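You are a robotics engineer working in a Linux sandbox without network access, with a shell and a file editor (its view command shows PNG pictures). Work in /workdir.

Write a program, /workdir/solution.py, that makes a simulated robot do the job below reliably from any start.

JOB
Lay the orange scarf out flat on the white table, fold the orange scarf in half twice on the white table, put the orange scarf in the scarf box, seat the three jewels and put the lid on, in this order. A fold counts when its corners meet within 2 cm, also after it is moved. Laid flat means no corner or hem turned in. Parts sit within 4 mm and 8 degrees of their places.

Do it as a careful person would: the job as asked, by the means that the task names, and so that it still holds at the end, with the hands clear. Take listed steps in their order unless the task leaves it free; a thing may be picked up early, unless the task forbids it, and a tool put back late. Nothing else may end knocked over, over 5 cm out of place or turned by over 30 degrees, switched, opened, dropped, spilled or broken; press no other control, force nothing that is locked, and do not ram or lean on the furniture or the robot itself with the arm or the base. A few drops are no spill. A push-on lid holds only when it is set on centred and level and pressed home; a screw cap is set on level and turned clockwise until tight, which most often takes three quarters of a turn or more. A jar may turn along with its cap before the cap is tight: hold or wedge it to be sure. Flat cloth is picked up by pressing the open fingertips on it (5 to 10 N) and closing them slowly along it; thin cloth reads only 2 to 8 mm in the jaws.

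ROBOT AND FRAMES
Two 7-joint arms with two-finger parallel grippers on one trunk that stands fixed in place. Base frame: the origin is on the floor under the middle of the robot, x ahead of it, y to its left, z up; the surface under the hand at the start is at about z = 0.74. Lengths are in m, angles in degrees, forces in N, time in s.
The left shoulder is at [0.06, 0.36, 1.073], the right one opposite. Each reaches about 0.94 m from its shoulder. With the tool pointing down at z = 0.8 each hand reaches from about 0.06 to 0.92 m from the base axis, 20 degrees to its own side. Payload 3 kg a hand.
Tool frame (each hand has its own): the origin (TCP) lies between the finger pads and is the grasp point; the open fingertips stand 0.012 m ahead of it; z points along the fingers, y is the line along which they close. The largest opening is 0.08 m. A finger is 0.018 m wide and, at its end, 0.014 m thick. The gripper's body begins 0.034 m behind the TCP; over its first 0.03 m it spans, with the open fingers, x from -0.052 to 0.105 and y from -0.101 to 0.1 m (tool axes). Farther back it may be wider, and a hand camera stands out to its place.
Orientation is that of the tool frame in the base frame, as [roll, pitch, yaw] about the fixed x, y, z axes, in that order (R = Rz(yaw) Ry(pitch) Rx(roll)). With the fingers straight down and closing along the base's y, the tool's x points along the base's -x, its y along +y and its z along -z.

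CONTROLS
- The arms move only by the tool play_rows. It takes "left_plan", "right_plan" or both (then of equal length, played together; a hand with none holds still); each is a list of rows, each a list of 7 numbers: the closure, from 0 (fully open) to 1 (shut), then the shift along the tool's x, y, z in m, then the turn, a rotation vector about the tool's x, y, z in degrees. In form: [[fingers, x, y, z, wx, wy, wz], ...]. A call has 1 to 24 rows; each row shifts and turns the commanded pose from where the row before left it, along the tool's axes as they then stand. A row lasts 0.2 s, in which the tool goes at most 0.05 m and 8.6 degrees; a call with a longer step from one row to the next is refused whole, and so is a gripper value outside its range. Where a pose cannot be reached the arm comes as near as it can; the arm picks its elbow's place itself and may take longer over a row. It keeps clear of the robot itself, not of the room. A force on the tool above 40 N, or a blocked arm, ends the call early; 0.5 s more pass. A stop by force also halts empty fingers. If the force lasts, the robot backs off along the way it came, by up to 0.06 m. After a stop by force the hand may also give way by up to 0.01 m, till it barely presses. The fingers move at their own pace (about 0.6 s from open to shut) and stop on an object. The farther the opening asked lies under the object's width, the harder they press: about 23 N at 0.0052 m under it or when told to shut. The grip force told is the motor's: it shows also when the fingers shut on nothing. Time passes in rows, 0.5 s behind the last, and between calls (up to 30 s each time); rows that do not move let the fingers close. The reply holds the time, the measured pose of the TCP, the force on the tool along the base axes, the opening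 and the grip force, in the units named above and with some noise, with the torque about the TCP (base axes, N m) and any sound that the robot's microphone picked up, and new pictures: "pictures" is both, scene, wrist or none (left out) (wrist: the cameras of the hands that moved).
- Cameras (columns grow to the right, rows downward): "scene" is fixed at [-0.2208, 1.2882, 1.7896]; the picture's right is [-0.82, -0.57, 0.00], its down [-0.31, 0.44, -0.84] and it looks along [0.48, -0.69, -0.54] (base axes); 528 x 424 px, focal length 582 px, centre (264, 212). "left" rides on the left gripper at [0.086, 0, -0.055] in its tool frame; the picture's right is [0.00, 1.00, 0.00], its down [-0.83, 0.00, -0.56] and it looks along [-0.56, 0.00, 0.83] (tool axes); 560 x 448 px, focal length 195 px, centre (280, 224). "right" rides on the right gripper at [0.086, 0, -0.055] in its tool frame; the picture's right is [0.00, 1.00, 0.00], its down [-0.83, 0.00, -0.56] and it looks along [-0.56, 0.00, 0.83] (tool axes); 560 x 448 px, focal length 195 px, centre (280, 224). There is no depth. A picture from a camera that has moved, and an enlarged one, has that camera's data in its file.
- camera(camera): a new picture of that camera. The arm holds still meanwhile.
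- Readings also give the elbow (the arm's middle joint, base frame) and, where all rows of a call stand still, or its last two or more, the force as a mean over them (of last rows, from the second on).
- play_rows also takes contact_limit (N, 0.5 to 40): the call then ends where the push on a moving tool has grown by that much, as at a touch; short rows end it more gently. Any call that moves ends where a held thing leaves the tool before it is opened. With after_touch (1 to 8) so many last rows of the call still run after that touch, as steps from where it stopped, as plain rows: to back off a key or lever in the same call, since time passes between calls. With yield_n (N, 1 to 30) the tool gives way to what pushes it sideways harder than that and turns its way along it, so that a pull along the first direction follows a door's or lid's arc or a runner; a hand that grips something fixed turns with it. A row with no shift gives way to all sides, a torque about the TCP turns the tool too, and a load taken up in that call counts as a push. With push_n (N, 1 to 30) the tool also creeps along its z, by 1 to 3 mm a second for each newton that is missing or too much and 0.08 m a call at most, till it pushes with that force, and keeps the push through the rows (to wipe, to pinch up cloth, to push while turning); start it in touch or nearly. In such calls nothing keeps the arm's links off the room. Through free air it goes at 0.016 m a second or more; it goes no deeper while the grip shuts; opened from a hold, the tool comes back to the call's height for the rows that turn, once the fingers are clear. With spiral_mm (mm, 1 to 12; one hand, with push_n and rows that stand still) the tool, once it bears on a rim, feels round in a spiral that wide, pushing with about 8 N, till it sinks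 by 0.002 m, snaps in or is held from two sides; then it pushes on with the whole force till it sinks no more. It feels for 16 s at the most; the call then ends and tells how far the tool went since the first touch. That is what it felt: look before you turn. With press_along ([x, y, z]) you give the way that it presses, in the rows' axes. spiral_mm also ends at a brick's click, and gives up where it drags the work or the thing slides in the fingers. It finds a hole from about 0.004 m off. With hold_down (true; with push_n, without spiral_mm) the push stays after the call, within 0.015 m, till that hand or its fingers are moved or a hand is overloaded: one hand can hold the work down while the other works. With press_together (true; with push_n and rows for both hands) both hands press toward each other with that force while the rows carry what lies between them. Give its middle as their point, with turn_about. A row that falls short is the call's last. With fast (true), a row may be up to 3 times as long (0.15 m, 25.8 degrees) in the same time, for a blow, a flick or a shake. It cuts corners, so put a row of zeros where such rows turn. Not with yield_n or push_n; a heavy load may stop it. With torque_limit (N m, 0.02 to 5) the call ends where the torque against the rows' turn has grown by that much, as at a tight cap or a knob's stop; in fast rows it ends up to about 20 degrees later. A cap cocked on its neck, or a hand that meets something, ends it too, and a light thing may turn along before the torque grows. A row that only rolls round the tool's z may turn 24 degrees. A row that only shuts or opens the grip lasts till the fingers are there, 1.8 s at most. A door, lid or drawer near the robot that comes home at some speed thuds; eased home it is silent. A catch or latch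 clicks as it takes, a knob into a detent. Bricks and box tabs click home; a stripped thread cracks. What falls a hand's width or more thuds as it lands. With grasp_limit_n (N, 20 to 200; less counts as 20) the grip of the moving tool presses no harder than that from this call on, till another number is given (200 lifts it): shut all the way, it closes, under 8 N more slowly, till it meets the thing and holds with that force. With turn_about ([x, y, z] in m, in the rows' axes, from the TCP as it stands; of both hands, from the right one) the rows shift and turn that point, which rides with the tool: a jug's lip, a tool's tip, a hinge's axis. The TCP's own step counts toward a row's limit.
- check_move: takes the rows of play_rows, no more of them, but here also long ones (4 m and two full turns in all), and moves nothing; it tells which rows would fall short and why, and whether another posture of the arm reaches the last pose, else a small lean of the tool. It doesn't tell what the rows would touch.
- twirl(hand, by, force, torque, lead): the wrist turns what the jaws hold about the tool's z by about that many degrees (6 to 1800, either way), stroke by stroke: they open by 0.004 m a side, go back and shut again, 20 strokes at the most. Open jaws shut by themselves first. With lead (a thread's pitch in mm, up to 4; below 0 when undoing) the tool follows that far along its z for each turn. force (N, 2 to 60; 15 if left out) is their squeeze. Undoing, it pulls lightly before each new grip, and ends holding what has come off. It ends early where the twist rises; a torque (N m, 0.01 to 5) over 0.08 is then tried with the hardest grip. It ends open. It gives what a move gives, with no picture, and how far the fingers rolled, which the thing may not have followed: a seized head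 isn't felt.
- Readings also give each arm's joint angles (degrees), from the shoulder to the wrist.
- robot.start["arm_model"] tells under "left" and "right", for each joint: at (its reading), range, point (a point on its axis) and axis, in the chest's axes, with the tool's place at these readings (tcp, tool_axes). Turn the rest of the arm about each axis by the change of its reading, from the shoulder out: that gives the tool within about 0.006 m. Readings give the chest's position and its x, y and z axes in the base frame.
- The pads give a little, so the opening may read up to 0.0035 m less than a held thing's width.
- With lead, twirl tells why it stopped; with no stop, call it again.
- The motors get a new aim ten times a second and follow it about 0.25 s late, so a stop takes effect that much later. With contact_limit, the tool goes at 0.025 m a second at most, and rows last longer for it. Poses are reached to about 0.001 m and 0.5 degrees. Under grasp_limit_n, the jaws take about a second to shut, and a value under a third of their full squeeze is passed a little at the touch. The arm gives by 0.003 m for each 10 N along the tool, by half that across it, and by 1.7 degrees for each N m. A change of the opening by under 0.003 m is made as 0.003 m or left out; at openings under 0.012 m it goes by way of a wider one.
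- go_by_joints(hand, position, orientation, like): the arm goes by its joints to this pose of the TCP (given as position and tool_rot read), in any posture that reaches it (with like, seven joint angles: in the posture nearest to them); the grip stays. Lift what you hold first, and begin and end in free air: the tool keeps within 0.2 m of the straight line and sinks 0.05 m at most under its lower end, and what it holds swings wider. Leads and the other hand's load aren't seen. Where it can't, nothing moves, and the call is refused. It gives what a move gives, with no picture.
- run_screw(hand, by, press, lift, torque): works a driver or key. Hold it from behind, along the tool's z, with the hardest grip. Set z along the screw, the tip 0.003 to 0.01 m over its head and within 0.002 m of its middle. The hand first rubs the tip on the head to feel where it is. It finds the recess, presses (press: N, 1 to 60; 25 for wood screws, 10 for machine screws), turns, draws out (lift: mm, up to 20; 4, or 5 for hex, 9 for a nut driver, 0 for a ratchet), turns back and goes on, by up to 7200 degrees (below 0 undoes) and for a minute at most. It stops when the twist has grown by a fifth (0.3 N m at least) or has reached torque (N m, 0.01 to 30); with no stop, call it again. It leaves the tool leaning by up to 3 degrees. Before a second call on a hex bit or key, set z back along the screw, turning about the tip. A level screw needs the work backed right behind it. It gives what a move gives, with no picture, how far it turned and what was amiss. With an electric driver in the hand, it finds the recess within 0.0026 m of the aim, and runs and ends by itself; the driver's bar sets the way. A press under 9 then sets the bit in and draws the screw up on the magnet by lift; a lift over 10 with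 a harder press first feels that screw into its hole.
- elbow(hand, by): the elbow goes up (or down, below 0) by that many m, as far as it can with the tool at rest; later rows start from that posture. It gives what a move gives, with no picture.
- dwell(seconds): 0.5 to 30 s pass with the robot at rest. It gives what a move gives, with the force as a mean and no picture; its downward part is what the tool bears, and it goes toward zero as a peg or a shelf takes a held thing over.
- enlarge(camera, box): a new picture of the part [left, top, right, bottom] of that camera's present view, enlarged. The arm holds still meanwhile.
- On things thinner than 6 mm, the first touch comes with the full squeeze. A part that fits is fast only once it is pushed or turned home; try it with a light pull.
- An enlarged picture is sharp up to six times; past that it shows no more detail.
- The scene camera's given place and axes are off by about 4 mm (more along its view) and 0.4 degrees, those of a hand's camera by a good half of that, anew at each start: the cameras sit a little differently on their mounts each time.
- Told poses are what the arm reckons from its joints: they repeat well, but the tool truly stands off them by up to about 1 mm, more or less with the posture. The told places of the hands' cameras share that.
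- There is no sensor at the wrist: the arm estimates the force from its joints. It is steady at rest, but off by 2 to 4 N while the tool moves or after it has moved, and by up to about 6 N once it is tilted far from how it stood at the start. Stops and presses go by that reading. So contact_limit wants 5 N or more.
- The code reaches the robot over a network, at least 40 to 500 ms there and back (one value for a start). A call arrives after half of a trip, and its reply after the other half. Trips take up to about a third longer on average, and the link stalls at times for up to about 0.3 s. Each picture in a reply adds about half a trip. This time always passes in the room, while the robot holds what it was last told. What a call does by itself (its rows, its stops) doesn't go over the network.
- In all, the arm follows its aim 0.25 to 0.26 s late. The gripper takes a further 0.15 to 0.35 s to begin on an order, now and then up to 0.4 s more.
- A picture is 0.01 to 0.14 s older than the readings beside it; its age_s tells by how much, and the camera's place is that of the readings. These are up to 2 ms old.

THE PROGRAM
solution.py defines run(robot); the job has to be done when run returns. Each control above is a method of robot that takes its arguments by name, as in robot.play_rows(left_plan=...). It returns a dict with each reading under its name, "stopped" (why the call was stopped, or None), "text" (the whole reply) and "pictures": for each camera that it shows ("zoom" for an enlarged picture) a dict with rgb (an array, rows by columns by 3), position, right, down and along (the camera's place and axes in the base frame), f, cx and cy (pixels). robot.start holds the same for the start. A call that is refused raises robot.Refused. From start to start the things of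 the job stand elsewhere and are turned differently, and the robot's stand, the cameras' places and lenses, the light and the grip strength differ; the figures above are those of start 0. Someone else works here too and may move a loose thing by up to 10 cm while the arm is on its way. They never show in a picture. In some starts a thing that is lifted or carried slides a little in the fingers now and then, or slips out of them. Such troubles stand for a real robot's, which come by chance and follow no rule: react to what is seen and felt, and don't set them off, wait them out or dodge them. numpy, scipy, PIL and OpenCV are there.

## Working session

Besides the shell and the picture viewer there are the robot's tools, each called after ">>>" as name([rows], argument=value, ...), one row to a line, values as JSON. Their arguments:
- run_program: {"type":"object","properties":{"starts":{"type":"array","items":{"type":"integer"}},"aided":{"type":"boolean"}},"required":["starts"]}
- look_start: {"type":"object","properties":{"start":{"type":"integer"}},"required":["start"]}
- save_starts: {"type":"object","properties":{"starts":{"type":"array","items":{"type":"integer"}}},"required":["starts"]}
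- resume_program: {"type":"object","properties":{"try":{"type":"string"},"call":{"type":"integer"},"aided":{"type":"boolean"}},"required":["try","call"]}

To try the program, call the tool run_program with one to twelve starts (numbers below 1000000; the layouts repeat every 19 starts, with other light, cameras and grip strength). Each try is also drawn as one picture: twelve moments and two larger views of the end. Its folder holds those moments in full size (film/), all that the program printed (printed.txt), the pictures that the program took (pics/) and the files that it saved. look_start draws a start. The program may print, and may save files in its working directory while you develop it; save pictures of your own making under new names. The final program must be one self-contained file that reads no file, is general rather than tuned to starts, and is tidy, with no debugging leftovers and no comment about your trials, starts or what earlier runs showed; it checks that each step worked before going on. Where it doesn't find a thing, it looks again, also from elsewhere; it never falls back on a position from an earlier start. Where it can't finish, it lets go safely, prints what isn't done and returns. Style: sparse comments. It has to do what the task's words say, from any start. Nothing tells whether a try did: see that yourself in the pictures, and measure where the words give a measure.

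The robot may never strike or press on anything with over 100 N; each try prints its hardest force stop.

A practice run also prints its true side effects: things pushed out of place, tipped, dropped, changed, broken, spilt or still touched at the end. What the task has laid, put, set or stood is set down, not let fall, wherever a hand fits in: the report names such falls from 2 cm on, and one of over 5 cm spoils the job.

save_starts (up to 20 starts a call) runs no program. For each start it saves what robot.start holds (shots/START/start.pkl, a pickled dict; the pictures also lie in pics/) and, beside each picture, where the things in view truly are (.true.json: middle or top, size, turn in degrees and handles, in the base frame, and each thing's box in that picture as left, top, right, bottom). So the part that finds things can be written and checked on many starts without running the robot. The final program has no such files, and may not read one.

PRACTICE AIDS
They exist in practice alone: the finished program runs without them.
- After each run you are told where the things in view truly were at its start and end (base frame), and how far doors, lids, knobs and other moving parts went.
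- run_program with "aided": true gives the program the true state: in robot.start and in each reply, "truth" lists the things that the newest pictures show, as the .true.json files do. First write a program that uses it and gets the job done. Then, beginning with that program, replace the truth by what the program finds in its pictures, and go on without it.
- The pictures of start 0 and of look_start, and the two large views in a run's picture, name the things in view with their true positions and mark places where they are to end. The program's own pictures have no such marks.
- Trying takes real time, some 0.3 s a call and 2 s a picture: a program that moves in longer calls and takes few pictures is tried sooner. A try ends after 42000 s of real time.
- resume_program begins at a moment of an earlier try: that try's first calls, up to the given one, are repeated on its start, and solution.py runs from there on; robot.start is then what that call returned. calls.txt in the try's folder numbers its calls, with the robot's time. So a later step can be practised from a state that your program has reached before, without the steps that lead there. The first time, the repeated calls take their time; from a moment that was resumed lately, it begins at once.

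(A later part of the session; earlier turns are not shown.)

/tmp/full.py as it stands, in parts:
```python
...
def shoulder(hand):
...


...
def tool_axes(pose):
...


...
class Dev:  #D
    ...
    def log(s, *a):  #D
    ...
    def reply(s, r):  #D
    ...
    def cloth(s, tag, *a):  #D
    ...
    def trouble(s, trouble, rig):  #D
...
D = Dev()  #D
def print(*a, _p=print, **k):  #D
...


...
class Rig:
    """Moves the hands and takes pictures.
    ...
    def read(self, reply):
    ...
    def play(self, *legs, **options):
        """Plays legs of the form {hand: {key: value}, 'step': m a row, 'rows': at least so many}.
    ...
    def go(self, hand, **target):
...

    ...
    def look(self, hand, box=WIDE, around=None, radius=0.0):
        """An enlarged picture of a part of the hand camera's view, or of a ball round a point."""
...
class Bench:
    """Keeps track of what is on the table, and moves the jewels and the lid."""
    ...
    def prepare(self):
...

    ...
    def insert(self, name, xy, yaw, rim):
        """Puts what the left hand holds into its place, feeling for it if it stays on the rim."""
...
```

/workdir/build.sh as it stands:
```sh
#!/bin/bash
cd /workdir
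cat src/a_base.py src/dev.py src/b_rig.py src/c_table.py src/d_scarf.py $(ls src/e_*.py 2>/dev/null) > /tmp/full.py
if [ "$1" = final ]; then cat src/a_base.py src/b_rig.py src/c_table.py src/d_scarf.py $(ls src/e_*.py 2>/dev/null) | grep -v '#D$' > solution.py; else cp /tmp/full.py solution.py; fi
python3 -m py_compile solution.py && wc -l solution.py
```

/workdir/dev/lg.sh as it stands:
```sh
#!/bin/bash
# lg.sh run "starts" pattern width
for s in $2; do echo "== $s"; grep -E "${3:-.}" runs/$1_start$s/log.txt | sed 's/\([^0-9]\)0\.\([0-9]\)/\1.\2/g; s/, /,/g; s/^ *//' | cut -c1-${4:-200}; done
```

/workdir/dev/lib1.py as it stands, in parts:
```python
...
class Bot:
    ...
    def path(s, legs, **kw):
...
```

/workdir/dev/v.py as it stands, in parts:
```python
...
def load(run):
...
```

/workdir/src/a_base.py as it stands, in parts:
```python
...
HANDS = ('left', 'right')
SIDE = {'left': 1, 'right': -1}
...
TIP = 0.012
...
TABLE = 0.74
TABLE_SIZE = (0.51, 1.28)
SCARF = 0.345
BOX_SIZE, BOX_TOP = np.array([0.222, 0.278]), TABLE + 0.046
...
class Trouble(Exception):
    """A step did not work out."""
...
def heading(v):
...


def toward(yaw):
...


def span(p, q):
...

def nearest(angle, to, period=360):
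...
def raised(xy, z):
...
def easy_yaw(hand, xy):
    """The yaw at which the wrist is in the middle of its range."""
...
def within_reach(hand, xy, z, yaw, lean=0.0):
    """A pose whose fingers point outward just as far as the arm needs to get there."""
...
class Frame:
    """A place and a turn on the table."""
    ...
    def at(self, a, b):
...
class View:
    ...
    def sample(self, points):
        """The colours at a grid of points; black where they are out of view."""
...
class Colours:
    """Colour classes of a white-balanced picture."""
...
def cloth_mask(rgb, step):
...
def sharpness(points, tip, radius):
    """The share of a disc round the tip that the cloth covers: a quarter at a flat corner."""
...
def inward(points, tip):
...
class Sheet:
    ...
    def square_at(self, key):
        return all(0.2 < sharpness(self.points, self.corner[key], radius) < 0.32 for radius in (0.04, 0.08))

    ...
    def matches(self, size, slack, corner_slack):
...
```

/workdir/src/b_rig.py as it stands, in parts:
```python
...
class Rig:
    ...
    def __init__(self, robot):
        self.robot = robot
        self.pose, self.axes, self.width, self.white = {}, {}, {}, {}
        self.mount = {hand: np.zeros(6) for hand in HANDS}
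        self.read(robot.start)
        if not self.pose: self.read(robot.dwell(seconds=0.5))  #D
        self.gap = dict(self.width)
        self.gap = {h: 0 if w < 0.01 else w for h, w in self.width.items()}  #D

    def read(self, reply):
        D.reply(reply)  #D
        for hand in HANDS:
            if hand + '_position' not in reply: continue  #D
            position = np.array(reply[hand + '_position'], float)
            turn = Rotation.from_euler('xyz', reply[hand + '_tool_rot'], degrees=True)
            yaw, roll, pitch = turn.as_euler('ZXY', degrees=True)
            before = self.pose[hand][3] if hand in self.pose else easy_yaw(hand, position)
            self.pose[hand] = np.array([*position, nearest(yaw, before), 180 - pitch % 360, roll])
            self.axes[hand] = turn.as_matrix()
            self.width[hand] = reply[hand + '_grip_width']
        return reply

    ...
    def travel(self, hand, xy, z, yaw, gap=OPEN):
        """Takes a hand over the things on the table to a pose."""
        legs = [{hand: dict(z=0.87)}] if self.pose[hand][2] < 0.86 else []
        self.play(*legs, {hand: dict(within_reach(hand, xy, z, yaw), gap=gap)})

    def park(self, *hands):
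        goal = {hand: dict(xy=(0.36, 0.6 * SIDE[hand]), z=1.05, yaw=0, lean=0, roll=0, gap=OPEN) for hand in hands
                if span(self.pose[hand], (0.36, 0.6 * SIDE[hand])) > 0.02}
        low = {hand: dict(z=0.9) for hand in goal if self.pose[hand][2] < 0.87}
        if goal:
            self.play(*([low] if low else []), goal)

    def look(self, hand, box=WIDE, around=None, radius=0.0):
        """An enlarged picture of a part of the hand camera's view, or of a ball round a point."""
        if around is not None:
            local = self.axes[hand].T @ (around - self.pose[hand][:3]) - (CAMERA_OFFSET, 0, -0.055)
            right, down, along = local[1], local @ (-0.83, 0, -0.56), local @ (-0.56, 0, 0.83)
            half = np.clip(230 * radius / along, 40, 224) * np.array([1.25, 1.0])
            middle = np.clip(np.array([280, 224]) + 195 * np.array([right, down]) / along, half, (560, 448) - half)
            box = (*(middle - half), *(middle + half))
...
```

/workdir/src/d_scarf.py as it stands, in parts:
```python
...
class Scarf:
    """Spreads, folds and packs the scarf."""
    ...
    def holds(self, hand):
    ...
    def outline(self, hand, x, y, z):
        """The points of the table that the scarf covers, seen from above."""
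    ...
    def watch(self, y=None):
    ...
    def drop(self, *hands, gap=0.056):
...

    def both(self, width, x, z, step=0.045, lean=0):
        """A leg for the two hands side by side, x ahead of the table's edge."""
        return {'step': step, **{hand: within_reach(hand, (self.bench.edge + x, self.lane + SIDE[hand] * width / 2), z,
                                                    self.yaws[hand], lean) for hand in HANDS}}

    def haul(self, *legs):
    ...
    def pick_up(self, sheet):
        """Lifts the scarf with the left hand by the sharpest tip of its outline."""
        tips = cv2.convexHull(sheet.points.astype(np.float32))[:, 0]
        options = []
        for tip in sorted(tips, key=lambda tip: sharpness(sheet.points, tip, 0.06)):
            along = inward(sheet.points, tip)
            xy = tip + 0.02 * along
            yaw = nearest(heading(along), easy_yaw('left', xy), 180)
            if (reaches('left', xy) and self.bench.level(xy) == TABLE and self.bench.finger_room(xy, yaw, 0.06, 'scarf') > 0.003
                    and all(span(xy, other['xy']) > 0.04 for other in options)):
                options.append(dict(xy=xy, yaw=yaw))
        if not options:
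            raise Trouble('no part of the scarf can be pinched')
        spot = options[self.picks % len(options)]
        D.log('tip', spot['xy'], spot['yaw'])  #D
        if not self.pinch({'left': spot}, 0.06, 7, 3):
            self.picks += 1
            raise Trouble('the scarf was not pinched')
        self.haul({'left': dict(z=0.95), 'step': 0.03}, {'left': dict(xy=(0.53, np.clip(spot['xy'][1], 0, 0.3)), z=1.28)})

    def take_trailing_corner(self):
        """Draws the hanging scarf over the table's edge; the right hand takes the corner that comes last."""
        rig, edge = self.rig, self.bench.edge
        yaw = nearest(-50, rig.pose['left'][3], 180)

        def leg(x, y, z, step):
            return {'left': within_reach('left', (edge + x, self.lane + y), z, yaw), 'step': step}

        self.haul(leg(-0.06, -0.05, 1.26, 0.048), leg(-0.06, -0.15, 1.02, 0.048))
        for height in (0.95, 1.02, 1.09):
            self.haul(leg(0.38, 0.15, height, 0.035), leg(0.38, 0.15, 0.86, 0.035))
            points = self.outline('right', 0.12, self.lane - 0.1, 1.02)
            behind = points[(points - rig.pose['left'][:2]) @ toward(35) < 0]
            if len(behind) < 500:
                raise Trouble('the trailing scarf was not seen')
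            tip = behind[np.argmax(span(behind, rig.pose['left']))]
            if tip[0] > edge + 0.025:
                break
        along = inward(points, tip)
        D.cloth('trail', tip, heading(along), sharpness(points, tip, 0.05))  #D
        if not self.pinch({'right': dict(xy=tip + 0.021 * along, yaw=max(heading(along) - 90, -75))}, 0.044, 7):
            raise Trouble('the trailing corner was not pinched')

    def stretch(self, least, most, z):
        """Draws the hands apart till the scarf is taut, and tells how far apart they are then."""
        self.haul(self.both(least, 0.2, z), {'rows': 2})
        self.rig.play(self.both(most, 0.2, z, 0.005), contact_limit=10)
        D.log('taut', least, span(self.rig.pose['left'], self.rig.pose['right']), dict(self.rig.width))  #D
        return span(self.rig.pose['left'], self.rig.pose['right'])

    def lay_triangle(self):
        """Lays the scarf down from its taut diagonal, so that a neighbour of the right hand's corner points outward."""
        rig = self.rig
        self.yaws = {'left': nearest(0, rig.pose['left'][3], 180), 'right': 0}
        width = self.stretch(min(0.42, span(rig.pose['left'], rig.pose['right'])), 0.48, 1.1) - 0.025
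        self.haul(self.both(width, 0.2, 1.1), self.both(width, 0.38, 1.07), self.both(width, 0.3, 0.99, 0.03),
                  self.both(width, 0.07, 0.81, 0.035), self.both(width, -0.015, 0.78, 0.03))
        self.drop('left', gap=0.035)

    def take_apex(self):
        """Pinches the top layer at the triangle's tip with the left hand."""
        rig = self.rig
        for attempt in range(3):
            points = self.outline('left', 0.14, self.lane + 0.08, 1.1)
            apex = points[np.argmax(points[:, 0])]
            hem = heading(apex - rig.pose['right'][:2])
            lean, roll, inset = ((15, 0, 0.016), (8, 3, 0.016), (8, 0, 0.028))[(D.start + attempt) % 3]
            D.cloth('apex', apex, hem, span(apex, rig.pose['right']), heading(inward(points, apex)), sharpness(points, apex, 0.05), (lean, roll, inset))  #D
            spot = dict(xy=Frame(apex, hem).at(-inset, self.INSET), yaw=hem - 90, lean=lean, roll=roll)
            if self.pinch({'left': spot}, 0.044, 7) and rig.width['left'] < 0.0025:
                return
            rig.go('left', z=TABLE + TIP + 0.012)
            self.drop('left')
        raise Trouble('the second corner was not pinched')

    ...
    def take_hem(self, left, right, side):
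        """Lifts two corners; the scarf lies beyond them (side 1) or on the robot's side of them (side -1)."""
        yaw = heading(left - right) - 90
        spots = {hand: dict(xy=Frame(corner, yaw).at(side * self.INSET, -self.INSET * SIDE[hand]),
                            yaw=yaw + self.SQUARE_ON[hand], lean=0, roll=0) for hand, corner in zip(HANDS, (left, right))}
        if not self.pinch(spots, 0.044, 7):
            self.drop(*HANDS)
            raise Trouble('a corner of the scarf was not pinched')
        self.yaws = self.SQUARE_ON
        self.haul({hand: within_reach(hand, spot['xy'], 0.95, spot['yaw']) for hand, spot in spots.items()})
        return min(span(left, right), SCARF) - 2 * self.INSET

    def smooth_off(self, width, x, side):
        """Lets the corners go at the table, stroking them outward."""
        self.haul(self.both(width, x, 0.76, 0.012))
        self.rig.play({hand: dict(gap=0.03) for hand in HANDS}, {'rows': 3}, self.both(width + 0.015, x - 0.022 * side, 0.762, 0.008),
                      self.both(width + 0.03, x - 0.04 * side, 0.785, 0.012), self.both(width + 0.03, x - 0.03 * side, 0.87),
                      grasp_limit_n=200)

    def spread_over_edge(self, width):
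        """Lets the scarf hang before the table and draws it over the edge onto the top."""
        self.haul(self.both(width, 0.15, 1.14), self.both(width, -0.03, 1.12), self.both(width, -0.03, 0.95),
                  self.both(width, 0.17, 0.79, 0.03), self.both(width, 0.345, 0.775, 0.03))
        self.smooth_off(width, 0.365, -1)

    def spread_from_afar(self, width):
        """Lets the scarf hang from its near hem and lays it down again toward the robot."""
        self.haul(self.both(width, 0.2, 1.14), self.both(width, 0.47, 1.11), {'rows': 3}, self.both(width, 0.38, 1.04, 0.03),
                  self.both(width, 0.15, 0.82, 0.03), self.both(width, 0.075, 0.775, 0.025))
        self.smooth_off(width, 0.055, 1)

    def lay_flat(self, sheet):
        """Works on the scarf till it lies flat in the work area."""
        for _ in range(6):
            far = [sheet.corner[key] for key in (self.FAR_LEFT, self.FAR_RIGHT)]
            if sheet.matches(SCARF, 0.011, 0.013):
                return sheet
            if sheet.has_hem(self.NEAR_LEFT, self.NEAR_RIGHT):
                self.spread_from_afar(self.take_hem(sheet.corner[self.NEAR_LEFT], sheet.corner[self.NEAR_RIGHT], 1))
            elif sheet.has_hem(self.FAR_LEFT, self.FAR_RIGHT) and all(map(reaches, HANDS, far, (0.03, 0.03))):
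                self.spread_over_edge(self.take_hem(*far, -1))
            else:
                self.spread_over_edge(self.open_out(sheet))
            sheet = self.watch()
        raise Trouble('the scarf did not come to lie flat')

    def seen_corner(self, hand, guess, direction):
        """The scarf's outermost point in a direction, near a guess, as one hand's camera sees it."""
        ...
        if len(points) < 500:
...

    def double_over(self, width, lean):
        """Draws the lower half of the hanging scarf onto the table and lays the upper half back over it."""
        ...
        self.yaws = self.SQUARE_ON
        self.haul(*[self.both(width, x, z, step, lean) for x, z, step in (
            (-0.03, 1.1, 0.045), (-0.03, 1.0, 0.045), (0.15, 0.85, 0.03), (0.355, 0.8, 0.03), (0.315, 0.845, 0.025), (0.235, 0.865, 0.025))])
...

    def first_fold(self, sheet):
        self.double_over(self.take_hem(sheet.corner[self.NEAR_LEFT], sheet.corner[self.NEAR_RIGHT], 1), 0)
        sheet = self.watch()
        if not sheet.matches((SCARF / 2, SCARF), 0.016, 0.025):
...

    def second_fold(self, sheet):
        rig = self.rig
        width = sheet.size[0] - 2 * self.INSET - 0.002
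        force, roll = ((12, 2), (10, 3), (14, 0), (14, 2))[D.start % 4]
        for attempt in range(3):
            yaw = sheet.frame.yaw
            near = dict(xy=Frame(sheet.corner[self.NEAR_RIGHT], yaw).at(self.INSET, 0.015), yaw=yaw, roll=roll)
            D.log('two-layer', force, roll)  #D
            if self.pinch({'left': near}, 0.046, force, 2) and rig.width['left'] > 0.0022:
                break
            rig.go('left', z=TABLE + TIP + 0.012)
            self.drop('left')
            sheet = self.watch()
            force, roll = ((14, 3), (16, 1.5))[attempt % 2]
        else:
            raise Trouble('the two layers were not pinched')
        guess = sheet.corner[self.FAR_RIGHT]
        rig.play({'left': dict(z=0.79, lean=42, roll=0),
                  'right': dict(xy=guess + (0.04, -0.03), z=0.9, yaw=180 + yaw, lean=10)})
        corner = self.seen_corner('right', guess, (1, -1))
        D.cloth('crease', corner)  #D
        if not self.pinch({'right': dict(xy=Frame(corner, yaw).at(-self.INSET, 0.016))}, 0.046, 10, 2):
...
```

View /workdir/pics/a.png

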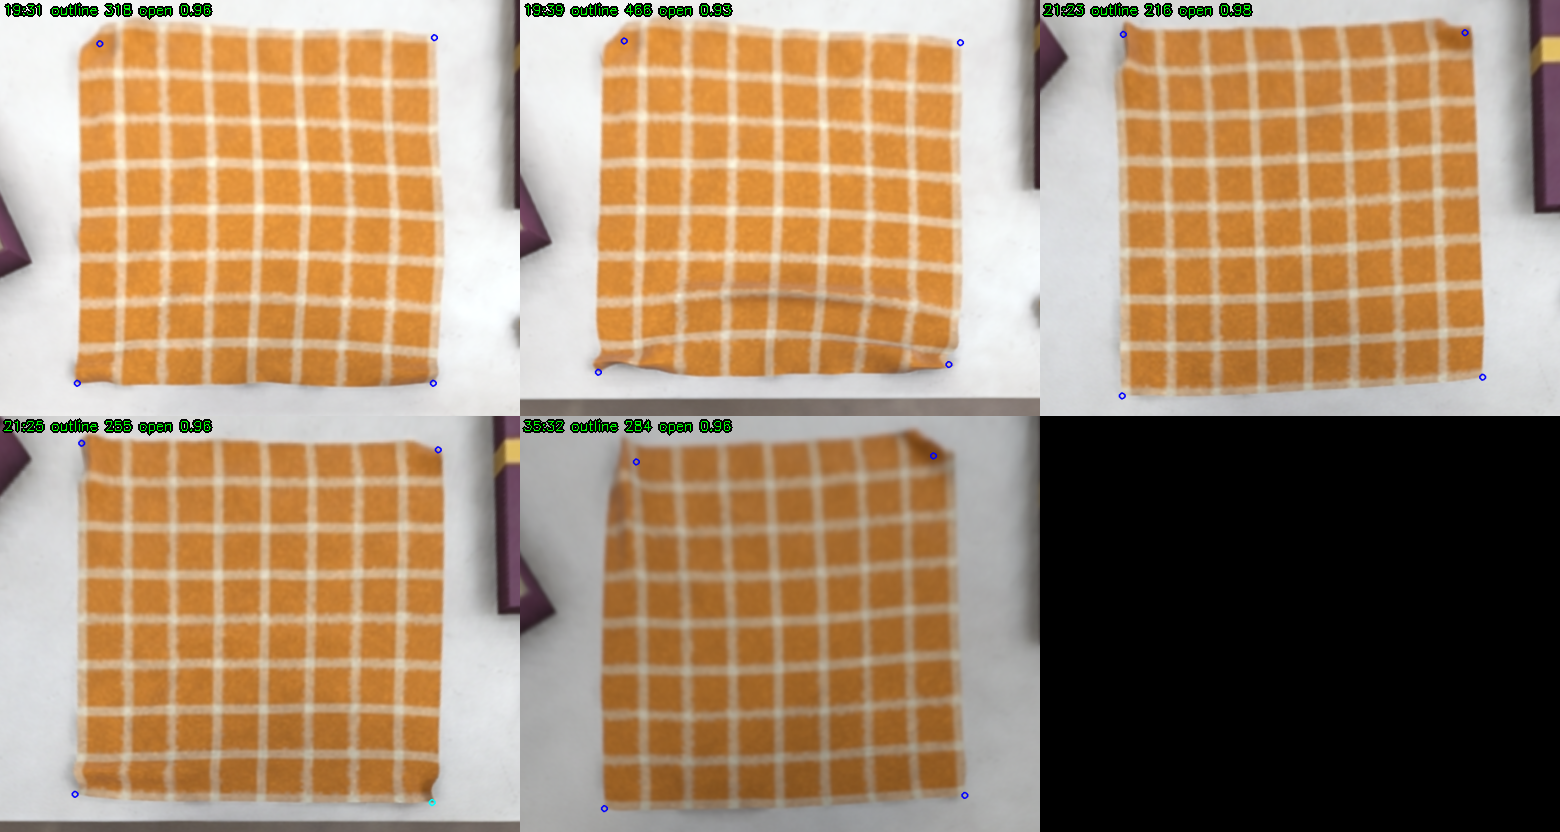

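```bash
cd /workdir && cp -r src old/src_015 && python3 - <<'E'
import re
p='src/a_base.py'; s=open(p).read()
s=s.replace("SCARF = 0.345","SCARF = 0.35")
open(p,'w').write(s)

p='src/d_scarf.py'; s=open(p).read()
def swap(name,new):
    global s
    m=re.search(r'    def %s\(.*?(?=\n    def |\n\n\ndef )'%name,s,re.S); assert m,name
    s=s[:m.start()]+new.strip('\n')+('\n' if s[m.end():].startswith('\n    def') and new.strip() else '')+s[m.end():]
swap('pinch','''
    def pinch(self, spots, gap=0.044, force=7):
        """Presses open fingers on the cloth, closes them along it and lifts it a little."""
        rig = self.rig

        def height(hand, gap):
            return TABLE + TIP + 0.001 + (gap / 2 + 0.014) * abs(np.sin(np.radians(spots[hand].get('roll', 0))))

        rig.play({hand: dict(spot, z=max(0.84, rig.pose[hand][2] - 0.2), gap=gap) for hand, spot in spots.items()},
                 {**{hand: dict(z=height(hand, gap) + 0.015) for hand in spots}, 'step': 0.035},
                 {**{hand: dict(z=height(hand, gap)) for hand in spots}, 'step': 0.006})
        rig.play({**{hand: {} for hand in spots}, 'rows': 5}, push_n=force)
        shut = {hand: dict(gap=0, z=rig.pose[hand][2] + height(hand, 0) - height(hand, gap)) for hand in spots}
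        if rig.play({**shut, 'rows': 11}, push_n=force):
            rig.play({hand: dict(gap=0) for hand in spots}, {'rows': 2}, grasp_limit_n=200)
        rig.play({**{hand: dict(z=TABLE + TIP + 0.025) for hand in spots}, 'step': 0.012}, {'rows': 2}, grasp_limit_n=200)
        rig.look(next(iter(spots)), (140, 150, 420, 374)); D.cloth('pinched', {h: rig.width[h] for h in spots})  #D
        return all(self.holds(hand) for hand in spots)

    def seen_near(self, hand, xy, radius=0.07):
        """The points of the table round a place that the scarf covers, as one hand's camera sees them."""
        view = self.rig.look(hand, around=raised(xy, TABLE), radius=radius)
        grid = Frame(xy).grid((2 * radius, 2 * radius), 0.001)
        return grid[cloth_mask(view.sample(raised(grid, TABLE + 0.002)), 0.001) & (grid[..., 0] > self.bench.edge + 0.003)]

    def seen_corner(self, hand, guess, direction):
        points = self.seen_near(hand, guess)
        if len(points) < 500:
            raise Trouble('a corner of the scarf was not seen')
        return points[np.argmax(points @ direction)]

    def pinch_layers(self, hand, corner, yaw, side, lean=0, inset=0.02):
        """Pinches all the layers at a corner, with the camera beyond it and the scarf to one side of the tool.

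        The outer finger runs on the table and pushes the hems up, so the hand is rolled toward it.
        """
        rig, gap = self.rig, 0.056
        for attempt in range(4):
            rig.play({hand: dict(xy=Frame(corner, yaw).at(inset, side * 0.02), z=0.86, yaw=yaw, lean=lean, roll=0, gap=gap)})
            frame = Frame(corner, yaw)
            local = frame.local(self.seen_near(hand, corner, 0.06)) * (1, side)
            if len(local) < 500:
                raise Trouble('a corner of the scarf was not seen')
            along = local[np.abs(local[:, 1] - 0.025) < 0.01, 0].min(initial=0.02) + inset
            across = local[np.abs(local[:, 0] - along) < 0.012, 1].min(initial=0.02)
            corner, hem = frame.at(along - inset, side * across), Frame(frame.at(along, side * across), yaw)
            roll, force = getattr(D, 'press', None) or ((2.5, 10), (2, 14), (3, 12), (1.5, 16))[attempt]
            D.cloth('layers', corner, roll, force)  #D
            spot = hem.at(0, side * (gap / 2 - 0.007))
            if self.pinch({hand: dict(xy=spot, roll=side * roll)}, gap, force):
                rig.play({hand: dict(xy=hem.at(0, side * 0.035), z=0.805, roll=0), 'step': 0.015}, {'rows': 1})
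                patch = Frame(hem.at(-0.005, side * 0.006), yaw).grid((0.03, 0.03), 0.001)
                left_behind = Colours(rig.look(hand, around=raised(hem.xy, TABLE), radius=0.05).sample(raised(patch, TABLE))).orange.mean()
                D.cloth('behind', left_behind, rig.width[hand])  #D
                if left_behind < 0.05 and self.holds(hand):
                    return
            rig.play({hand: dict(xy=hem.at(0, side * 0.04), z=0.775, roll=0), 'step': 0.015})
            self.drop(hand)
        raise Trouble('the layers of the scarf were not pinched')
''')
swap('seen_corner#' if 0 else 'smooth_off','')
# the old seen_corner is the second one
i=s.rindex('    def seen_corner('); j=s.index('    def double_over(')
s=s[:i]+s[j:]
s=s.replace("if not self.pinch({'left': spot}, 0.06, 7, 3):","if not self.pinch({'left': spot}, 0.06):")
s=s.replace("yaw = nearest(heading(along), easy_yaw('left', xy), 180)","yaw = nearest(heading(along), -50, 180)")
swap('take_trailing_corner','''
    def take_trailing_corner(self):
        """Draws the hanging scarf over the table's edge; the right hand takes the corner that comes last."""
        rig, edge = self.rig, self.bench.edge

        def leg(x, y, z, step, roll=0):
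            pose = within_reach('left', (edge + x, self.lane + y), z, -50)
            return {'left': dict(pose, lean=pose['lean'] + roll * 0.75, roll=pose['roll'] - roll * 0.65), 'step': step}

        def trailing():
            points = self.outline('right', 0.12, self.lane - 0.12, 1.02)
            behind = points[(points - rig.pose['left'][:2]) @ toward(50) < 0]
            if len(behind) < 500:
                raise Trouble('the trailing scarf was not seen')
            tip = behind[np.argmax(span(behind, rig.pose['left']))]
            D.cloth('trail', tip, heading(inward(points, tip)), sharpness(points, tip, 0.05))  #D
            return tip, inward(points, tip)

        self.haul(leg(-0.06, -0.05, 1.26, 0.048), leg(-0.06, -0.15, 1.02, 0.048), leg(0.33, 0.1, 0.94, 0.035),
                  leg(0.36, 0.27, 0.85, 0.035, 18))
        tip, along = trailing()
        for height in (0.95, 1.03):
            if tip[0] < edge + 0.025:
                self.haul(leg(0.4, 0.25, height, 0.035, 18), leg(0.4, 0.3, 0.85, 0.035, 18))
                tip, along = trailing()
        for inset, roll in ((0.02, 1.5), (0.03, 0), (0.016, 3)):
            if self.pinch({'right': dict(xy=tip + inset * along, yaw=max(heading(along) - 90, -75), roll=roll)}):
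                return
            self.drop('right')
            tip, along = trailing()
        raise Trouble('the trailing corner was not pinched')
''')
s=s.replace("self.yaws = {'left': nearest(0, rig.pose['left'][3], 180), 'right': 0}","self.yaws = {'left': 0, 'right': 0}")
s=s.replace("""self.both(width, 0.2, 1.1), self.both(width, 0.38, 1.07), self.both(width, 0.3, 0.99, 0.03),
                  self.both(width, 0.07, 0.81, 0.035), self.both(width, -0.015, 0.78, 0.03))
        self.drop('left', gap=0.035)""","""self.both(width, 0.2, 1.1), self.both(width, 0.42, 1.07), self.both(width, 0.35, 0.99, 0.03),
                  self.both(width, 0.12, 0.81, 0.035), self.both(width, 0.035, 0.78, 0.03))
        self.drop('left', gap=0.04)""")
swap('take_apex','''
    def take_apex(self):
        """Pinches the top layer at the triangle's tip with the left hand."""
        rig = self.rig
        for lean, inset in ((12, 0.016), (8, 0.028), (15, 0.022)):
            points = self.outline('left', 0.17, self.lane + 0.1, 1.1)
            apex = points[np.argmax(points[:, 0])]
            hem = heading(apex - rig.pose['right'][:2])
            D.cloth('apex', apex, hem, span(apex, rig.pose['right']), heading(inward(points, apex)), sharpness(points, apex, 0.05))  #D
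            spot = within_reach('left', Frame(apex, hem).at(-inset, self.INSET), TABLE + TIP, hem - 90, lean)
            if self.pinch({'left': spot}) and rig.width['left'] < 0.0025:
                return
            self.drop('left')
        raise Trouble('the second corner was not pinched')
''')
s=s.replace("if not self.pinch(spots, 0.044, 7):","if not self.pinch(spots):")
s=s.replace("""self.both(width, 0.17, 0.79, 0.03), self.both(width, 0.345, 0.775, 0.03))
        self.smooth_off(width, 0.365, -1)""","""self.both(width, 0.17, 0.79, 0.03), self.both(width, 0.36, 0.78, 0.03))
        self.drop(*HANDS)""")
s=s.replace("""self.both(width, 0.15, 0.82, 0.03), self.both(width, 0.075, 0.775, 0.025))
        self.smooth_off(width, 0.055, 1)""","""self.both(width, 0.15, 0.82, 0.03), self.both(width, 0.08, 0.78, 0.025))
        self.drop(*HANDS)""")
s=s.replace("sheet.matches(SCARF, 0.011, 0.013)","sheet.is_flat()")
swap('double_over','''
    def double_over(self, width, overhang, leans=(0, 0)):
        """Draws the lower half of the hanging scarf onto the table and lays the upper half back over it.

        The overhang is how far beyond the fingers the hem comes to lie when they let it go.
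        """
        rig, edge = self.rig, self.bench.edge
        self.yaws = self.SQUARE_ON
        self.haul(*[self.both(width, x, z, step, leans) for x, z, step in (
            (-0.03, 1.1, 0.045), (-0.03, 1.0, 0.045), (0.15, 0.85, 0.03), (0.365, 0.81, 0.03), (0.325, 0.845, 0.025), (0.245, 0.865, 0.025))])
        hem = {hand: self.seen_corner(hand, (edge + 0.07, rig.pose[hand][1]), (-1, SIDE[hand])) for hand in HANDS}
        D.cloth('hem', hem['left'], hem['right'], dict(rig.width))  #D
        target = Frame((hem['left'] + hem['right']) / 2, heading(hem['left'] - hem['right']) - 90)
        self.haul(*[{'step': step, **{hand: dict(xy=target.at(overhang + ahead, SIDE[hand] * width / 2), z=z) for hand in HANDS}}
                    for ahead, z, step in ((0.085, 0.84, 0.025), (0.035, 0.81, 0.02), (0.0, 0.778, 0.015))])
        self.drop(*HANDS)
''')
s=s.replace("self.NEAR_RIGHT], 1), 0)\n","self.NEAR_RIGHT], 1), 0.028)\n")
swap('both','''
    def both(self, width, x, z, step=0.045, leans=(0, 0)):
        """A leg for the two hands side by side, x ahead of the table's edge."""
        return {'step': step, **{hand: within_reach(hand, (self.bench.edge + x, self.lane + SIDE[hand] * width / 2), z,
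                                                    self.yaws[hand], lean) for hand, lean in zip(HANDS, leans)}}
''')
swap('second_fold','''
    def second_fold(self, sheet):
        rig, yaw = self.rig, sheet.frame.yaw
        width = sheet.size[0] - 0.036
        self.pinch_layers('left', sheet.corner[self.NEAR_RIGHT], yaw, 1)
        guess = sheet.corner[self.FAR_RIGHT]
        rig.play({'left': dict(z=0.8, lean=40), 'right': dict(xy=guess + (0.04, -0.03), z=0.9, yaw=180 + yaw, lean=8)})
        self.pinch_layers('right', self.seen_corner('right', guess, (1, -1)), 180 + yaw, -1, 8, 0.014)
        self.lane += 0.08
        middle = np.array([self.bench.edge + 0.13, self.lane])
        legs = [{hand: dict(z=0.86, lean=lean) for hand, lean in zip(HANDS, (32, 16))}]
        for turn in np.linspace(0, 90, 7):
            legs.append({hand: dict(xy=middle - SIDE[hand] * width / 2 * toward(-turn), z=1.12, lean=22,
                                    yaw=90 - 90 * SIDE[hand] - turn) for hand in HANDS})
        self.haul(*legs)
        self.double_over(width, 0.036, (12, 28))
        sheet = self.watch()
        if not sheet.matches(SCARF / 2, 0.025, 0.035):
            raise Trouble('the second fold is not true')
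        return sheet
''')
open(p,'w').write(s)

p='src/a_base.py'; s=open(p).read()
s+='''
    def is_flat(self):
        corners = np.array([self.corner[key] for key in ((-1, 1), (-1, -1), (1, -1), (1, 1))])
        return (np.abs(span(corners, np.roll(corners, 1, 0)) - SCARF).max() < 0.016 and self.area > 0.98 * SCARF ** 2
                and all(self.square_at(key) for key in self.corner))
'''
s=s.replace("all(0.2 < sharpness(self.points, self.corner[key], radius) < 0.32 for radius in (0.04, 0.08))","all(0.19 < sharpness(self.points, self.corner[key], radius) < most for radius, most in ((0.025, 0.35), (0.06, 0.3)))")
open(p,'w').write(s)
E
cat > src/e_exp.py <<'E'


def setup(robot):
    import os
    D.n = int(os.getcwd().split('/')[-1].split('_')[0])
    rig = Rig(robot); bench = Bench(rig); f = f'/workdir/exp/state{D.start}.pkl'
    if os.path.exists(f):
        st = pickle.load(open(f, 'rb')); rig.mount, rig.white = st.pop('mount'), st.pop('white')
        for k, v in st.items(): setattr(bench, k, Frame(*v) if k in ('table', 'box', 'lid', 'work') else v)
    else:
        bench.prepare()
        pickle.dump(dict(mount=rig.mount, white=rig.white, edge=bench.edge, jewels=bench.jewels, **{k: (getattr(bench, k).xy, getattr(bench, k).yaw) for k in ('table', 'box', 'lid', 'work')}), open(f, 'wb'))
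    scarf = Scarf(rig, bench); scarf.lane = bench.work.xy[1]
    return rig, bench, scarf


def run(robot):
    try:
        rig, bench, scarf = setup(robot)
        experiment(rig, bench, scarf)
    except Trouble as t: D.trouble(t, rig)
    except Exception: import traceback; D.log('CRASH', traceback.format_exc())
E
cat > src/e_z.py <<'E'
def experiment(rig, bench, scarf):
    scarf.second_fold(scarf.watch())
E
./build.sh; grep -n "def " src/d_scarf.py | wc -l
```

```text
1332 solution.py
33
```

>>> resume_program(try="011_start10", call=60, aided=true)

```text
start 10: the program ran to its end; ended at 180 s after 44 calls; force stops 0; side effects: gift scarf is still touched; picture: runs/021_start10/film.png
truly, at the start (base frame, m): orange scarf middle [0.601, -0.034, 0.759], its own corners [[0.602, 0.106, 0.741], [0.679, 0.024, 0.741], [0.535, -0.069, 0.743], [0.608, 0.03, 0.794]], 21% lying open; white table top [0.635, 0.04, 0.74], turned 0.0 degrees; scarf box inside top [0.737, 0.391, 0.744], turned 117.0 degrees; scarf box middle [0.725, 0.416, 0.763], turned 27.0 degrees; scarf box lid middle [0.684, -0.374, 0.761], turned -30.0 degrees; scarf ring middle [0.432, -0.225, 0.752], turned 99.0 degrees; round brooch middle [0.475, -0.143, 0.749], turned 83.0 degrees; square brooch middle [0.445, -0.373, 0.749], turned -102.0 degrees
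truly, at the end (base frame, m): orange scarf middle [0.411, 0.112, 0.749], its own corners [[0.363, 0.172, 0.591], [0.485, 0.188, 0.862], [0.484, 0.194, 0.872], [0.362, 0.202, 0.605]], 20% lying open; white table top [0.635, 0.04, 0.74], turned 0.0 degrees; scarf box inside top [0.737, 0.391, 0.744], turned 117.0 degrees; scarf box middle [0.725, 0.416, 0.763], turned 27.0 degrees; scarf box lid middle [0.684, -0.374, 0.761], turned -30.0 degrees; scarf ring middle [0.432, -0.225, 0.752], turned 99.0 degrees; round brooch middle [0.475, -0.143, 0.749], turned 83.0 degrees
```

```bash
cd /workdir; dev/lg.sh 021 10 . 250; python3 dev/v.py 021_10
```

```text
== 10
91|0    TEXT ['every row is in reach']
100|0 survey .367 [.631,.04] box [.723,.4153] 27.1 ([.725,.416,.763],27.0,0) lid [.6804,-.3743] -30.2233 ([.684,-.374,.761],-30.0,0) {'round brooch': [.475,-.145],'ring': [.428,-.225],'square brooch': [.441,-.374]}
115|1 calib right [2.7,-.2,3.1,-4.1,-2.1,-4.4,-.4,-.3,683.6,-373.4,-30079.4] .1334 ([.684,-.374,.761],-30.0,0)
128|1 calib left [.3,.5,.2,-.4,2.0,1.4,-1.2,-1.3,724.4,415.4,26921.2] .1035 ([.725,.416,.763],27.0,0)
128|1 work [.597,.0242]
132|1 watch [.1786,.3602] .0622 .7073 [.0111,.0027,.0077,.0078] [1,1,1,1] [[.41,.241,.742],[.407,-.102,.741],[.404,-.104,.741],[.404,.246,.741]] .51
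135|1 layers [.4042,-.105] 2.5 10 [[.41,.241,.742],[.407,-.102,.741],[.404,-.104,.741],[.404,.246,.741]] .51
149|3 pinched {'left': .003} [[.4,.222,.742],[.409,-.084,.76],[.404,-.085,.771],[.393,.223,.742]] .48
151|3 behind .0 .003 [[.4,.222,.742],[.409,-.07,.793],[.404,-.071,.805],[.393,.223,.742]] .46
158|4 layers [.5479,-.1171] 2.5 10 [[.4,.222,.742],[.42,-.07,.782],[.409,-.071,.788],[.393,.223,.742]] .45
165|5    TEXT ['stopped in row 5 (right hand): the held thing left the tool; the commanded pose is now the measured one']
168|5 pinched {'right': .0024} [[.407,.22,.742],[.42,-.071,.782],[.409,-.071,.788],[.399,.222,.741]] .44
170|5 behind .0 .0024 [[.407,.22,.742],[.42,-.07,.782],[.409,-.071,.788],[.399,.222,.741]] .43
180|7    TEXT ['left hand out of reach,approached as far as the arm can: row 14 (row 14: the arm would meet the other arm; short by .011 m and .0 degrees)']
180|7 TROUBLE a hand did not reach its pose ['run','experiment','second_fold','double_over','haul','play'] {'left': [.485,.175,.876,-90.242,12.1,-.196],'right': [.494,.035,.869,89.853,28.0,-.088]} {'left': .003,'right': .0022}
021_10 0:survey@96 1:survey@96 2:survey@100 3:measure@109 4:measure@112 5:measure@115 6:measure@122 7:measure@126 8:measure@128 9:outline@132 10:seen_near@135 11:pinch@149 12:pinch_layers@151 13:seen_near@157 14:seen_near@158 15:pinch@168 16:pinch_layers@170
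```

```bash
cd /workdir && tail -12 runs/021_start10/calls.txt; ls runs/021_start10/film; python3 - <<'E'
import sys; sys.path.insert(0,'dev')
from v import sheet
import cv2,glob
fs=sorted(glob.glob('runs/021_start10/film/*.png'))[-4:]
sheet([(cv2.imread(f)[...,::-1],f[-20:]) for f in fs],cols=2,w=700)
E
```

```text
93 158.4 s play_rows
94 158.5 s enlarge
95 160.8 s play_rows
96 162.4 s play_rows
97 164.8 s play_rows
98 166.7 s play_rows
99 168.2 s play_rows
100 168.3 s enlarge
101 169.9 s play_rows
102 170.0 s enlarge
103 175.1 s play_rows
104 180.4 s play_rows
00_91s.png
01_96s.png
02_106s.png
03_112s.png
04_120s.png
05_128s.png
06_137s.png
07_147s.png
08_157s.png
09_167s.png
10_180s.png
11_180s.png
```

View /workdir/pics/a.png

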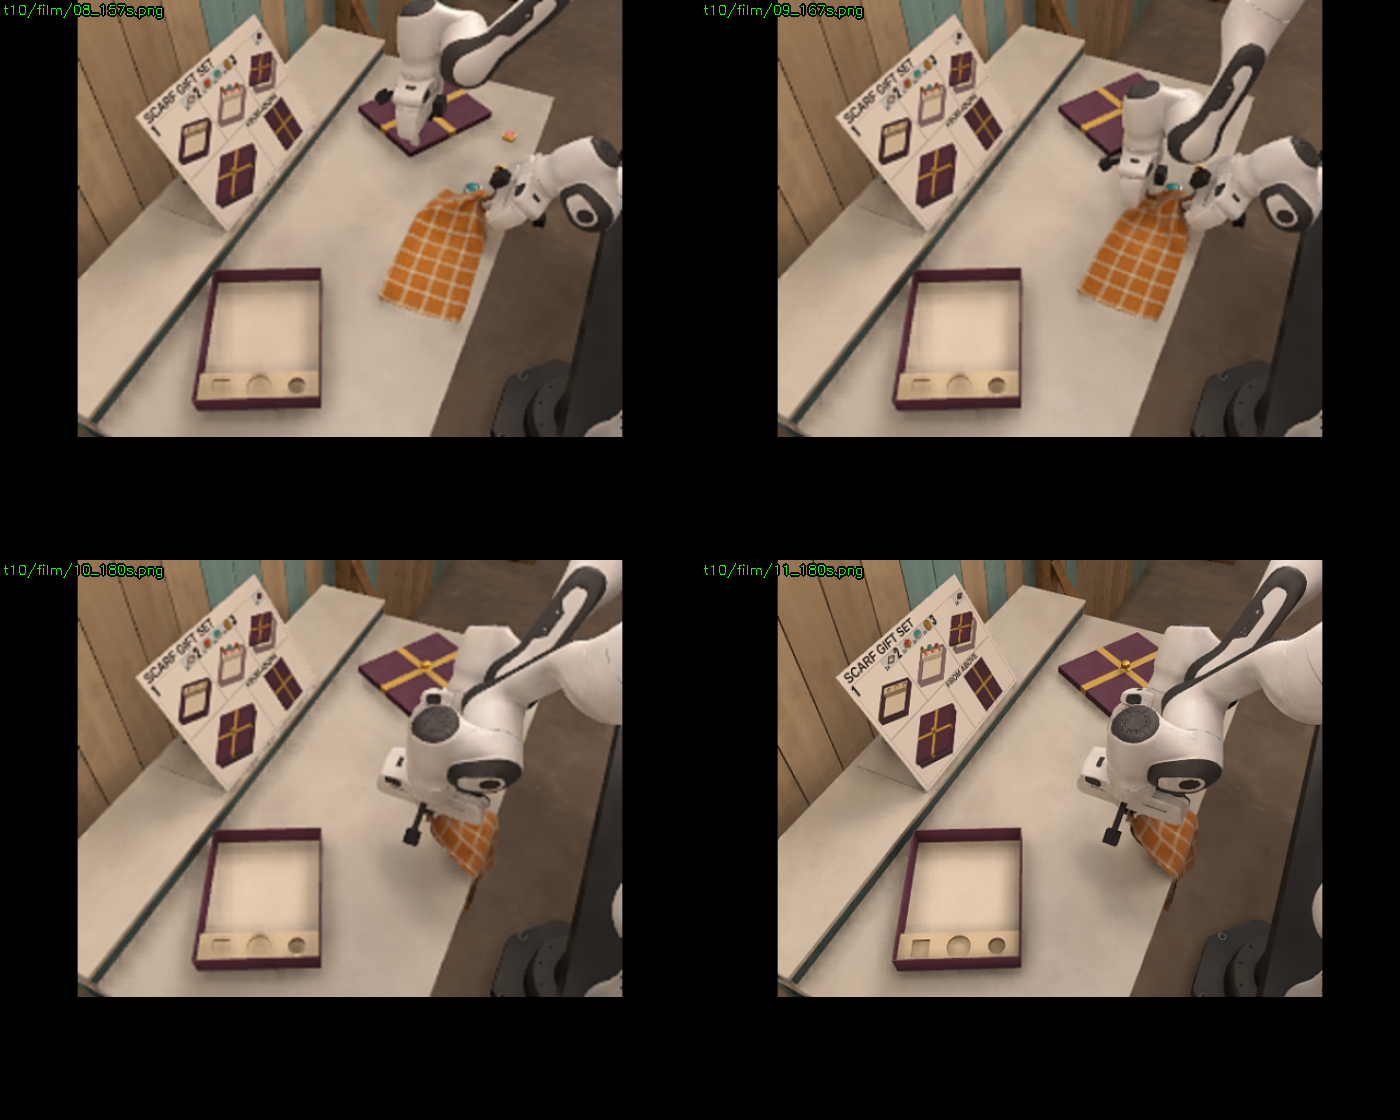

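```bash
cd /workdir && cat > src/e_z.py <<'E'
def arms(tag):
    r = D.last
    D.log(tag, *[(np.round(r[h + '_elbow'], 2).tolist(), np.round(r[h + '_joint angles']).astype(int).tolist()) for h in HANDS])
def probe(rig, legs):
    rows = {h: [] for h in HANDS}; pose = {h: rig.pose[h].copy() for h in HANDS}
    for leg in legs:
        for h in HANDS:
            new = np.append(pose[h], 0)
            for k, v in leg.get(h, {}).items(): new[slice(2) if k == 'xy' else rig.KEYS.index(k)] = v
            A, B = tool_axes(pose[h]), tool_axes(new)
            rows[h].append([1.0, *map(float, A.T @ (new[:3] - pose[h][:3])), *map(float, Rotation.from_matrix(A.T @ B).as_rotvec(degrees=True))]); pose[h] = new[:6]
    t = rig.robot.check_move(left_plan=rows['left'], right_plan=rows['right'])['text']
    return 'ok' if 'every row is in reach' in t else t[:150].replace('\n', ' ')
def experiment(rig, bench, scarf):
    arms('start'); D.log({h: rig.pose[h].round(3).tolist() for h in HANDS})
    scarf.yaws = scarf.SQUARE_ON
    path = ((-0.03, 1.1), (-0.03, 1.0), (0.15, 0.85), (0.365, 0.81), (0.245, 0.865), (0.1, 0.778))
    for lane in (0.104, 0.03, -0.06):
        scarf.lane = lane
        for leans in ((12, 28), (20, 20), (20, 30), (30, 30), (10, 40)):
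            D.log(lane, leans, probe(rig, [scarf.both(0.142, x, z, 0.03, leans) for x, z in path]))
    scarf.lane = 0.104
    rig.play(scarf.both(0.142, -0.03, 1.1, 0.045, (12, 28))); arms('hang')
    rig.play(scarf.both(0.142, -0.03, 1.0, 0.045, (12, 28))); arms('low')
    rig.play(scarf.both(0.142, 0.1, 0.89, 0.03, (12, 28))); arms('on')
E
./build.sh
```

```text
1355 solution.py
```

>>> resume_program(try="021_start10", call=103, aided=true)

```text
start 10: the program ran to its end; ended at 185 s after 18 calls; force stops 0; side effects: gift scarf is still touched; picture: runs/022_start10/film.png
truly, at the start (base frame, m): orange scarf middle [0.601, -0.034, 0.759], its own corners [[0.602, 0.106, 0.741], [0.679, 0.024, 0.741], [0.535, -0.069, 0.743], [0.608, 0.03, 0.794]], 21% lying open; white table top [0.635, 0.04, 0.74], turned 0.0 degrees; scarf box inside top [0.737, 0.391, 0.744], turned 117.0 degrees; scarf box middle [0.725, 0.416, 0.763], turned 27.0 degrees; scarf box lid middle [0.684, -0.374, 0.761], turned -30.0 degrees; scarf ring middle [0.432, -0.225, 0.752], turned 99.0 degrees; round brooch middle [0.475, -0.143, 0.749], turned 83.0 degrees; square brooch middle [0.445, -0.373, 0.749], turned -102.0 degrees
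truly, at the end (base frame, m): orange scarf middle [0.403, 0.11, 0.754], its own corners [[0.365, 0.168, 0.588], [0.466, 0.188, 0.875], [0.466, 0.195, 0.886], [0.362, 0.199, 0.603]], 17% lying open; white table top [0.635, 0.04, 0.74], turned 0.0 degrees; scarf box inside top [0.737, 0.391, 0.744], turned 117.0 degrees; scarf box middle [0.725, 0.416, 0.763], turned 27.0 degrees; scarf box lid middle [0.684, -0.374, 0.761], turned -30.0 degrees; scarf ring middle [0.432, -0.225, 0.752], turned 99.0 degrees; round brooch middle [0.475, -0.143, 0.749], turned 83.0 degrees
```

```bash
cd /workdir; dev/lg.sh 022 10 . 230
```

```text
== 10
175|7 start ([.02,.24,1.38],[139,29,-131,131,46,73,-101]) ([.12,-.31,1.39],[26,-2,12,118,22,52,-64])
175|7 {'left': [.497,.175,1.12,-89.763,21.8,.093],'right': [.497,.033,1.12,90.363,21.8,-.093]}
175|7 .104 (12,28) ok
175|7 .104 (20,20) ok
175|7 .104 (20,30) ok
175|7 .104 (30,30) ok
175|7 .104 (10,40) ok
175|7 .03 (12,28) left hand would fall short: row 3 (row 3: the arm would meet the other arm; short by .06 m and .0 degrees; another posture of the arm reaches the la
175|7 .03 (20,20) left hand would fall short: row 6 (row 6: the arm would meet the other arm; short by .111 m and .0 degrees; another posture of the arm reaches the l
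175|7 .03 (20,30) ok
175|7 .03 (30,30) ok
175|7 .03 (10,40) ok
175|7 -.06 (12,28) left hand would fall short: row 3 (row 3: the arm would meet the other arm; short by .054 m and .0 degrees; another posture of the arm reaches the l
175|7 -.06 (20,20) left hand would fall short: row 3 (row 3: the arm would meet the other arm; short by .094 m and .0 degrees; another posture of the arm reaches the l
175|7 -.06 (20,30) ok
175|7 -.06 (30,30) ok
175|8 -.06 (10,40) ok
180|8 hang ([-.13,.16,1.24],[145,69,-135,151,53,94,-104]) ([.01,-.37,1.39],[36,-23,14,144,36,41,-64])
181|8 low ([-.14,.15,1.23],[147,69,-122,160,65,83,-108]) ([.06,-.34,1.4],[40,-12,14,149,46,26,-74])
184|9 on ([.11,.26,1.38],[107,12,-81,148,45,33,-102]) ([.19,-.26,1.35],[34,16,10,132,55,22,-97])
```

```bash
cd /workdir && python3 - <<'E'
p='src/d_scarf.py'; s=open(p).read()
s=s.replace("def both(self, width, x, z, step=0.045, leans=(0, 0)):","def both(self, width, x, z, step=0.045, lean=0):").replace("self.yaws[hand], lean) for hand, lean in zip(HANDS, leans)}}","self.yaws[hand], lean) for hand in HANDS}}")
s=s.replace("overhang, leans=(0, 0)):","overhang, lean=0):").replace("step, leans) for x, z, step","step, lean) for x, z, step")
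s=s.replace("        self.lane += 0.08\n","").replace("z=1.12, lean=22,","z=1.12, lean=27,").replace("(32, 16)","(36, 20)").replace("0.036, (12, 28))","0.036, 27)")
open(p,'w').write(s)
p='src/b_rig.py'; s=open(p).read()
s=s.replace("self.pose, self.axes, self.width, self.white = {}, {}, {}, {}","self.pose, self.axes, self.width, self.joints, self.white = {}, {}, {}, {}, {}")
s=s.replace("""            self.width[hand] = reply[hand + '_grip_width']
""","""            self.width[hand], self.joints[hand] = reply[hand + '_grip_width'], reply[hand + '_joint angles']
""")
s=s.replace("""        self.play(*legs, {hand: dict(within_reach(hand, xy, z, yaw), gap=gap)})
""","""        self.play(*legs, {hand: dict(within_reach(hand, xy, z, yaw), gap=gap)})
        self.untwist(hand)

    def untwist(self, hand):
        \"\"\"Brings the elbow back to the top if it has swung far round, while the hand is high in the air.\"\"\"
        pose, joints = self.pose[hand], self.joints[hand]
        if abs(joints[2]) < 55 or pose[2] < 0.97:
            return
        like = [heading(pose[:2] - shoulder(hand)), 0, 0, joints[3], 0, 55, heading(pose[:2] - shoulder(hand)) - pose[3]]
        turn = Rotation.from_matrix(self.axes[hand]).as_euler('xyz', degrees=True)
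        try:
            self.read(self.robot.go_by_joints(hand=hand, position=pose[:3].tolist(), orientation=turn.tolist(), like=like))
        except self.robot.Refused as refusal:
            print(f'The {hand} arm keeps its posture: {refusal}')
        D.log('untwist', hand, joints, like, self.joints[hand])  #D
""")
s=s.replace("""            self.play(*([low] if low else []), goal)
""","""            self.play(*([low] if low else []), goal)
        for hand in hands:
            self.untwist(hand)
""")
open(p,'w').write(s)
E
python3 - <<'E'
import pickle,glob
for k in (0,5,10):
    s=pickle.load(open(f'/workdir/shots/{k}/start.pkl','rb')); print([(s[h+'_position'],s[h+'_joint angles']) for h in ('left','right')], [a['range'] for a in s['arm_model']['left']['joints']] if k==0 and 'joints' in s['arm_model']['left'] else '')
E
cat > src/e_z.py <<'E'
def experiment(rig, bench, scarf):
    scarf.double_over(0.142, 0.036, 27)
    scarf.watch()
E
./build.sh
```

```text
[([0.5337, 0.3041, 1.0279], [2.5, -9.1, 4.1, 135.7, 0.9, 53.4, 6.1]), ([0.5893, -0.2688, 1.0572], [5.3, -1.0, 4.5, 121.9, 0.1, 59.1, 9.7])] 
[([0.6412, 0.2318, 1.0535], [7.0, 9.0, 5.7, 109.8, -1.0, 61.3, 13.2]), ([0.5614, -0.2244, 1.0226], [10.7, -1.6, 4.4, 128.0, 0.1, 53.6, 15.1])] 
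[([0.5374, 0.2126, 1.0226], [12.3, -4.9, 4.8, 131.9, 0.5, 53.0, 16.8]), ([0.5594, -0.2227, 1.0271], [10.8, -2.3, 4.6, 128.1, 0.3, 54.2, 15.1])] 
1348 solution.py
```

>>> resume_program(try="021_start10", call=103, aided=true)

```text
start 10: the program ran to its end; ended at 202 s after 11 calls; force stops 0; side effects: none; picture: runs/023_start10/film.png
truly, at the start (base frame, m): orange scarf middle [0.601, -0.034, 0.759], its own corners [[0.602, 0.106, 0.741], [0.679, 0.024, 0.741], [0.535, -0.069, 0.743], [0.608, 0.03, 0.794]], 21% lying open; white table top [0.635, 0.04, 0.74], turned 0.0 degrees; scarf box inside top [0.737, 0.391, 0.744], turned 117.0 degrees; scarf box middle [0.725, 0.416, 0.763], turned 27.0 degrees; scarf box lid middle [0.684, -0.374, 0.761], turned -30.0 degrees; scarf ring middle [0.432, -0.225, 0.752], turned 99.0 degrees; round brooch middle [0.475, -0.143, 0.749], turned 83.0 degrees; square brooch middle [0.445, -0.373, 0.749], turned -102.0 degrees
truly, at the end (base frame, m): orange scarf middle [0.515, 0.037, 0.744], its own corners [[0.435, 0.105, 0.741], [0.456, 0.123, 0.742], [0.444, 0.127, 0.743], [0.448, 0.13, 0.742]], 26% lying open; white table top [0.635, 0.04, 0.74], turned 0.0 degrees; scarf box inside top [0.737, 0.391, 0.744], turned 117.0 degrees; scarf box middle [0.725, 0.416, 0.763], turned 27.0 degrees; scarf box lid middle [0.684, -0.374, 0.761], turned -30.0 degrees; scarf ring middle [0.432, -0.225, 0.752], turned 99.0 degrees; round brooch middle [0.475, -0.143, 0.749], turned 83.0 degrees; square brooch middle [0.445, -0.373, 0.749], turned -102.0 degrees
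```

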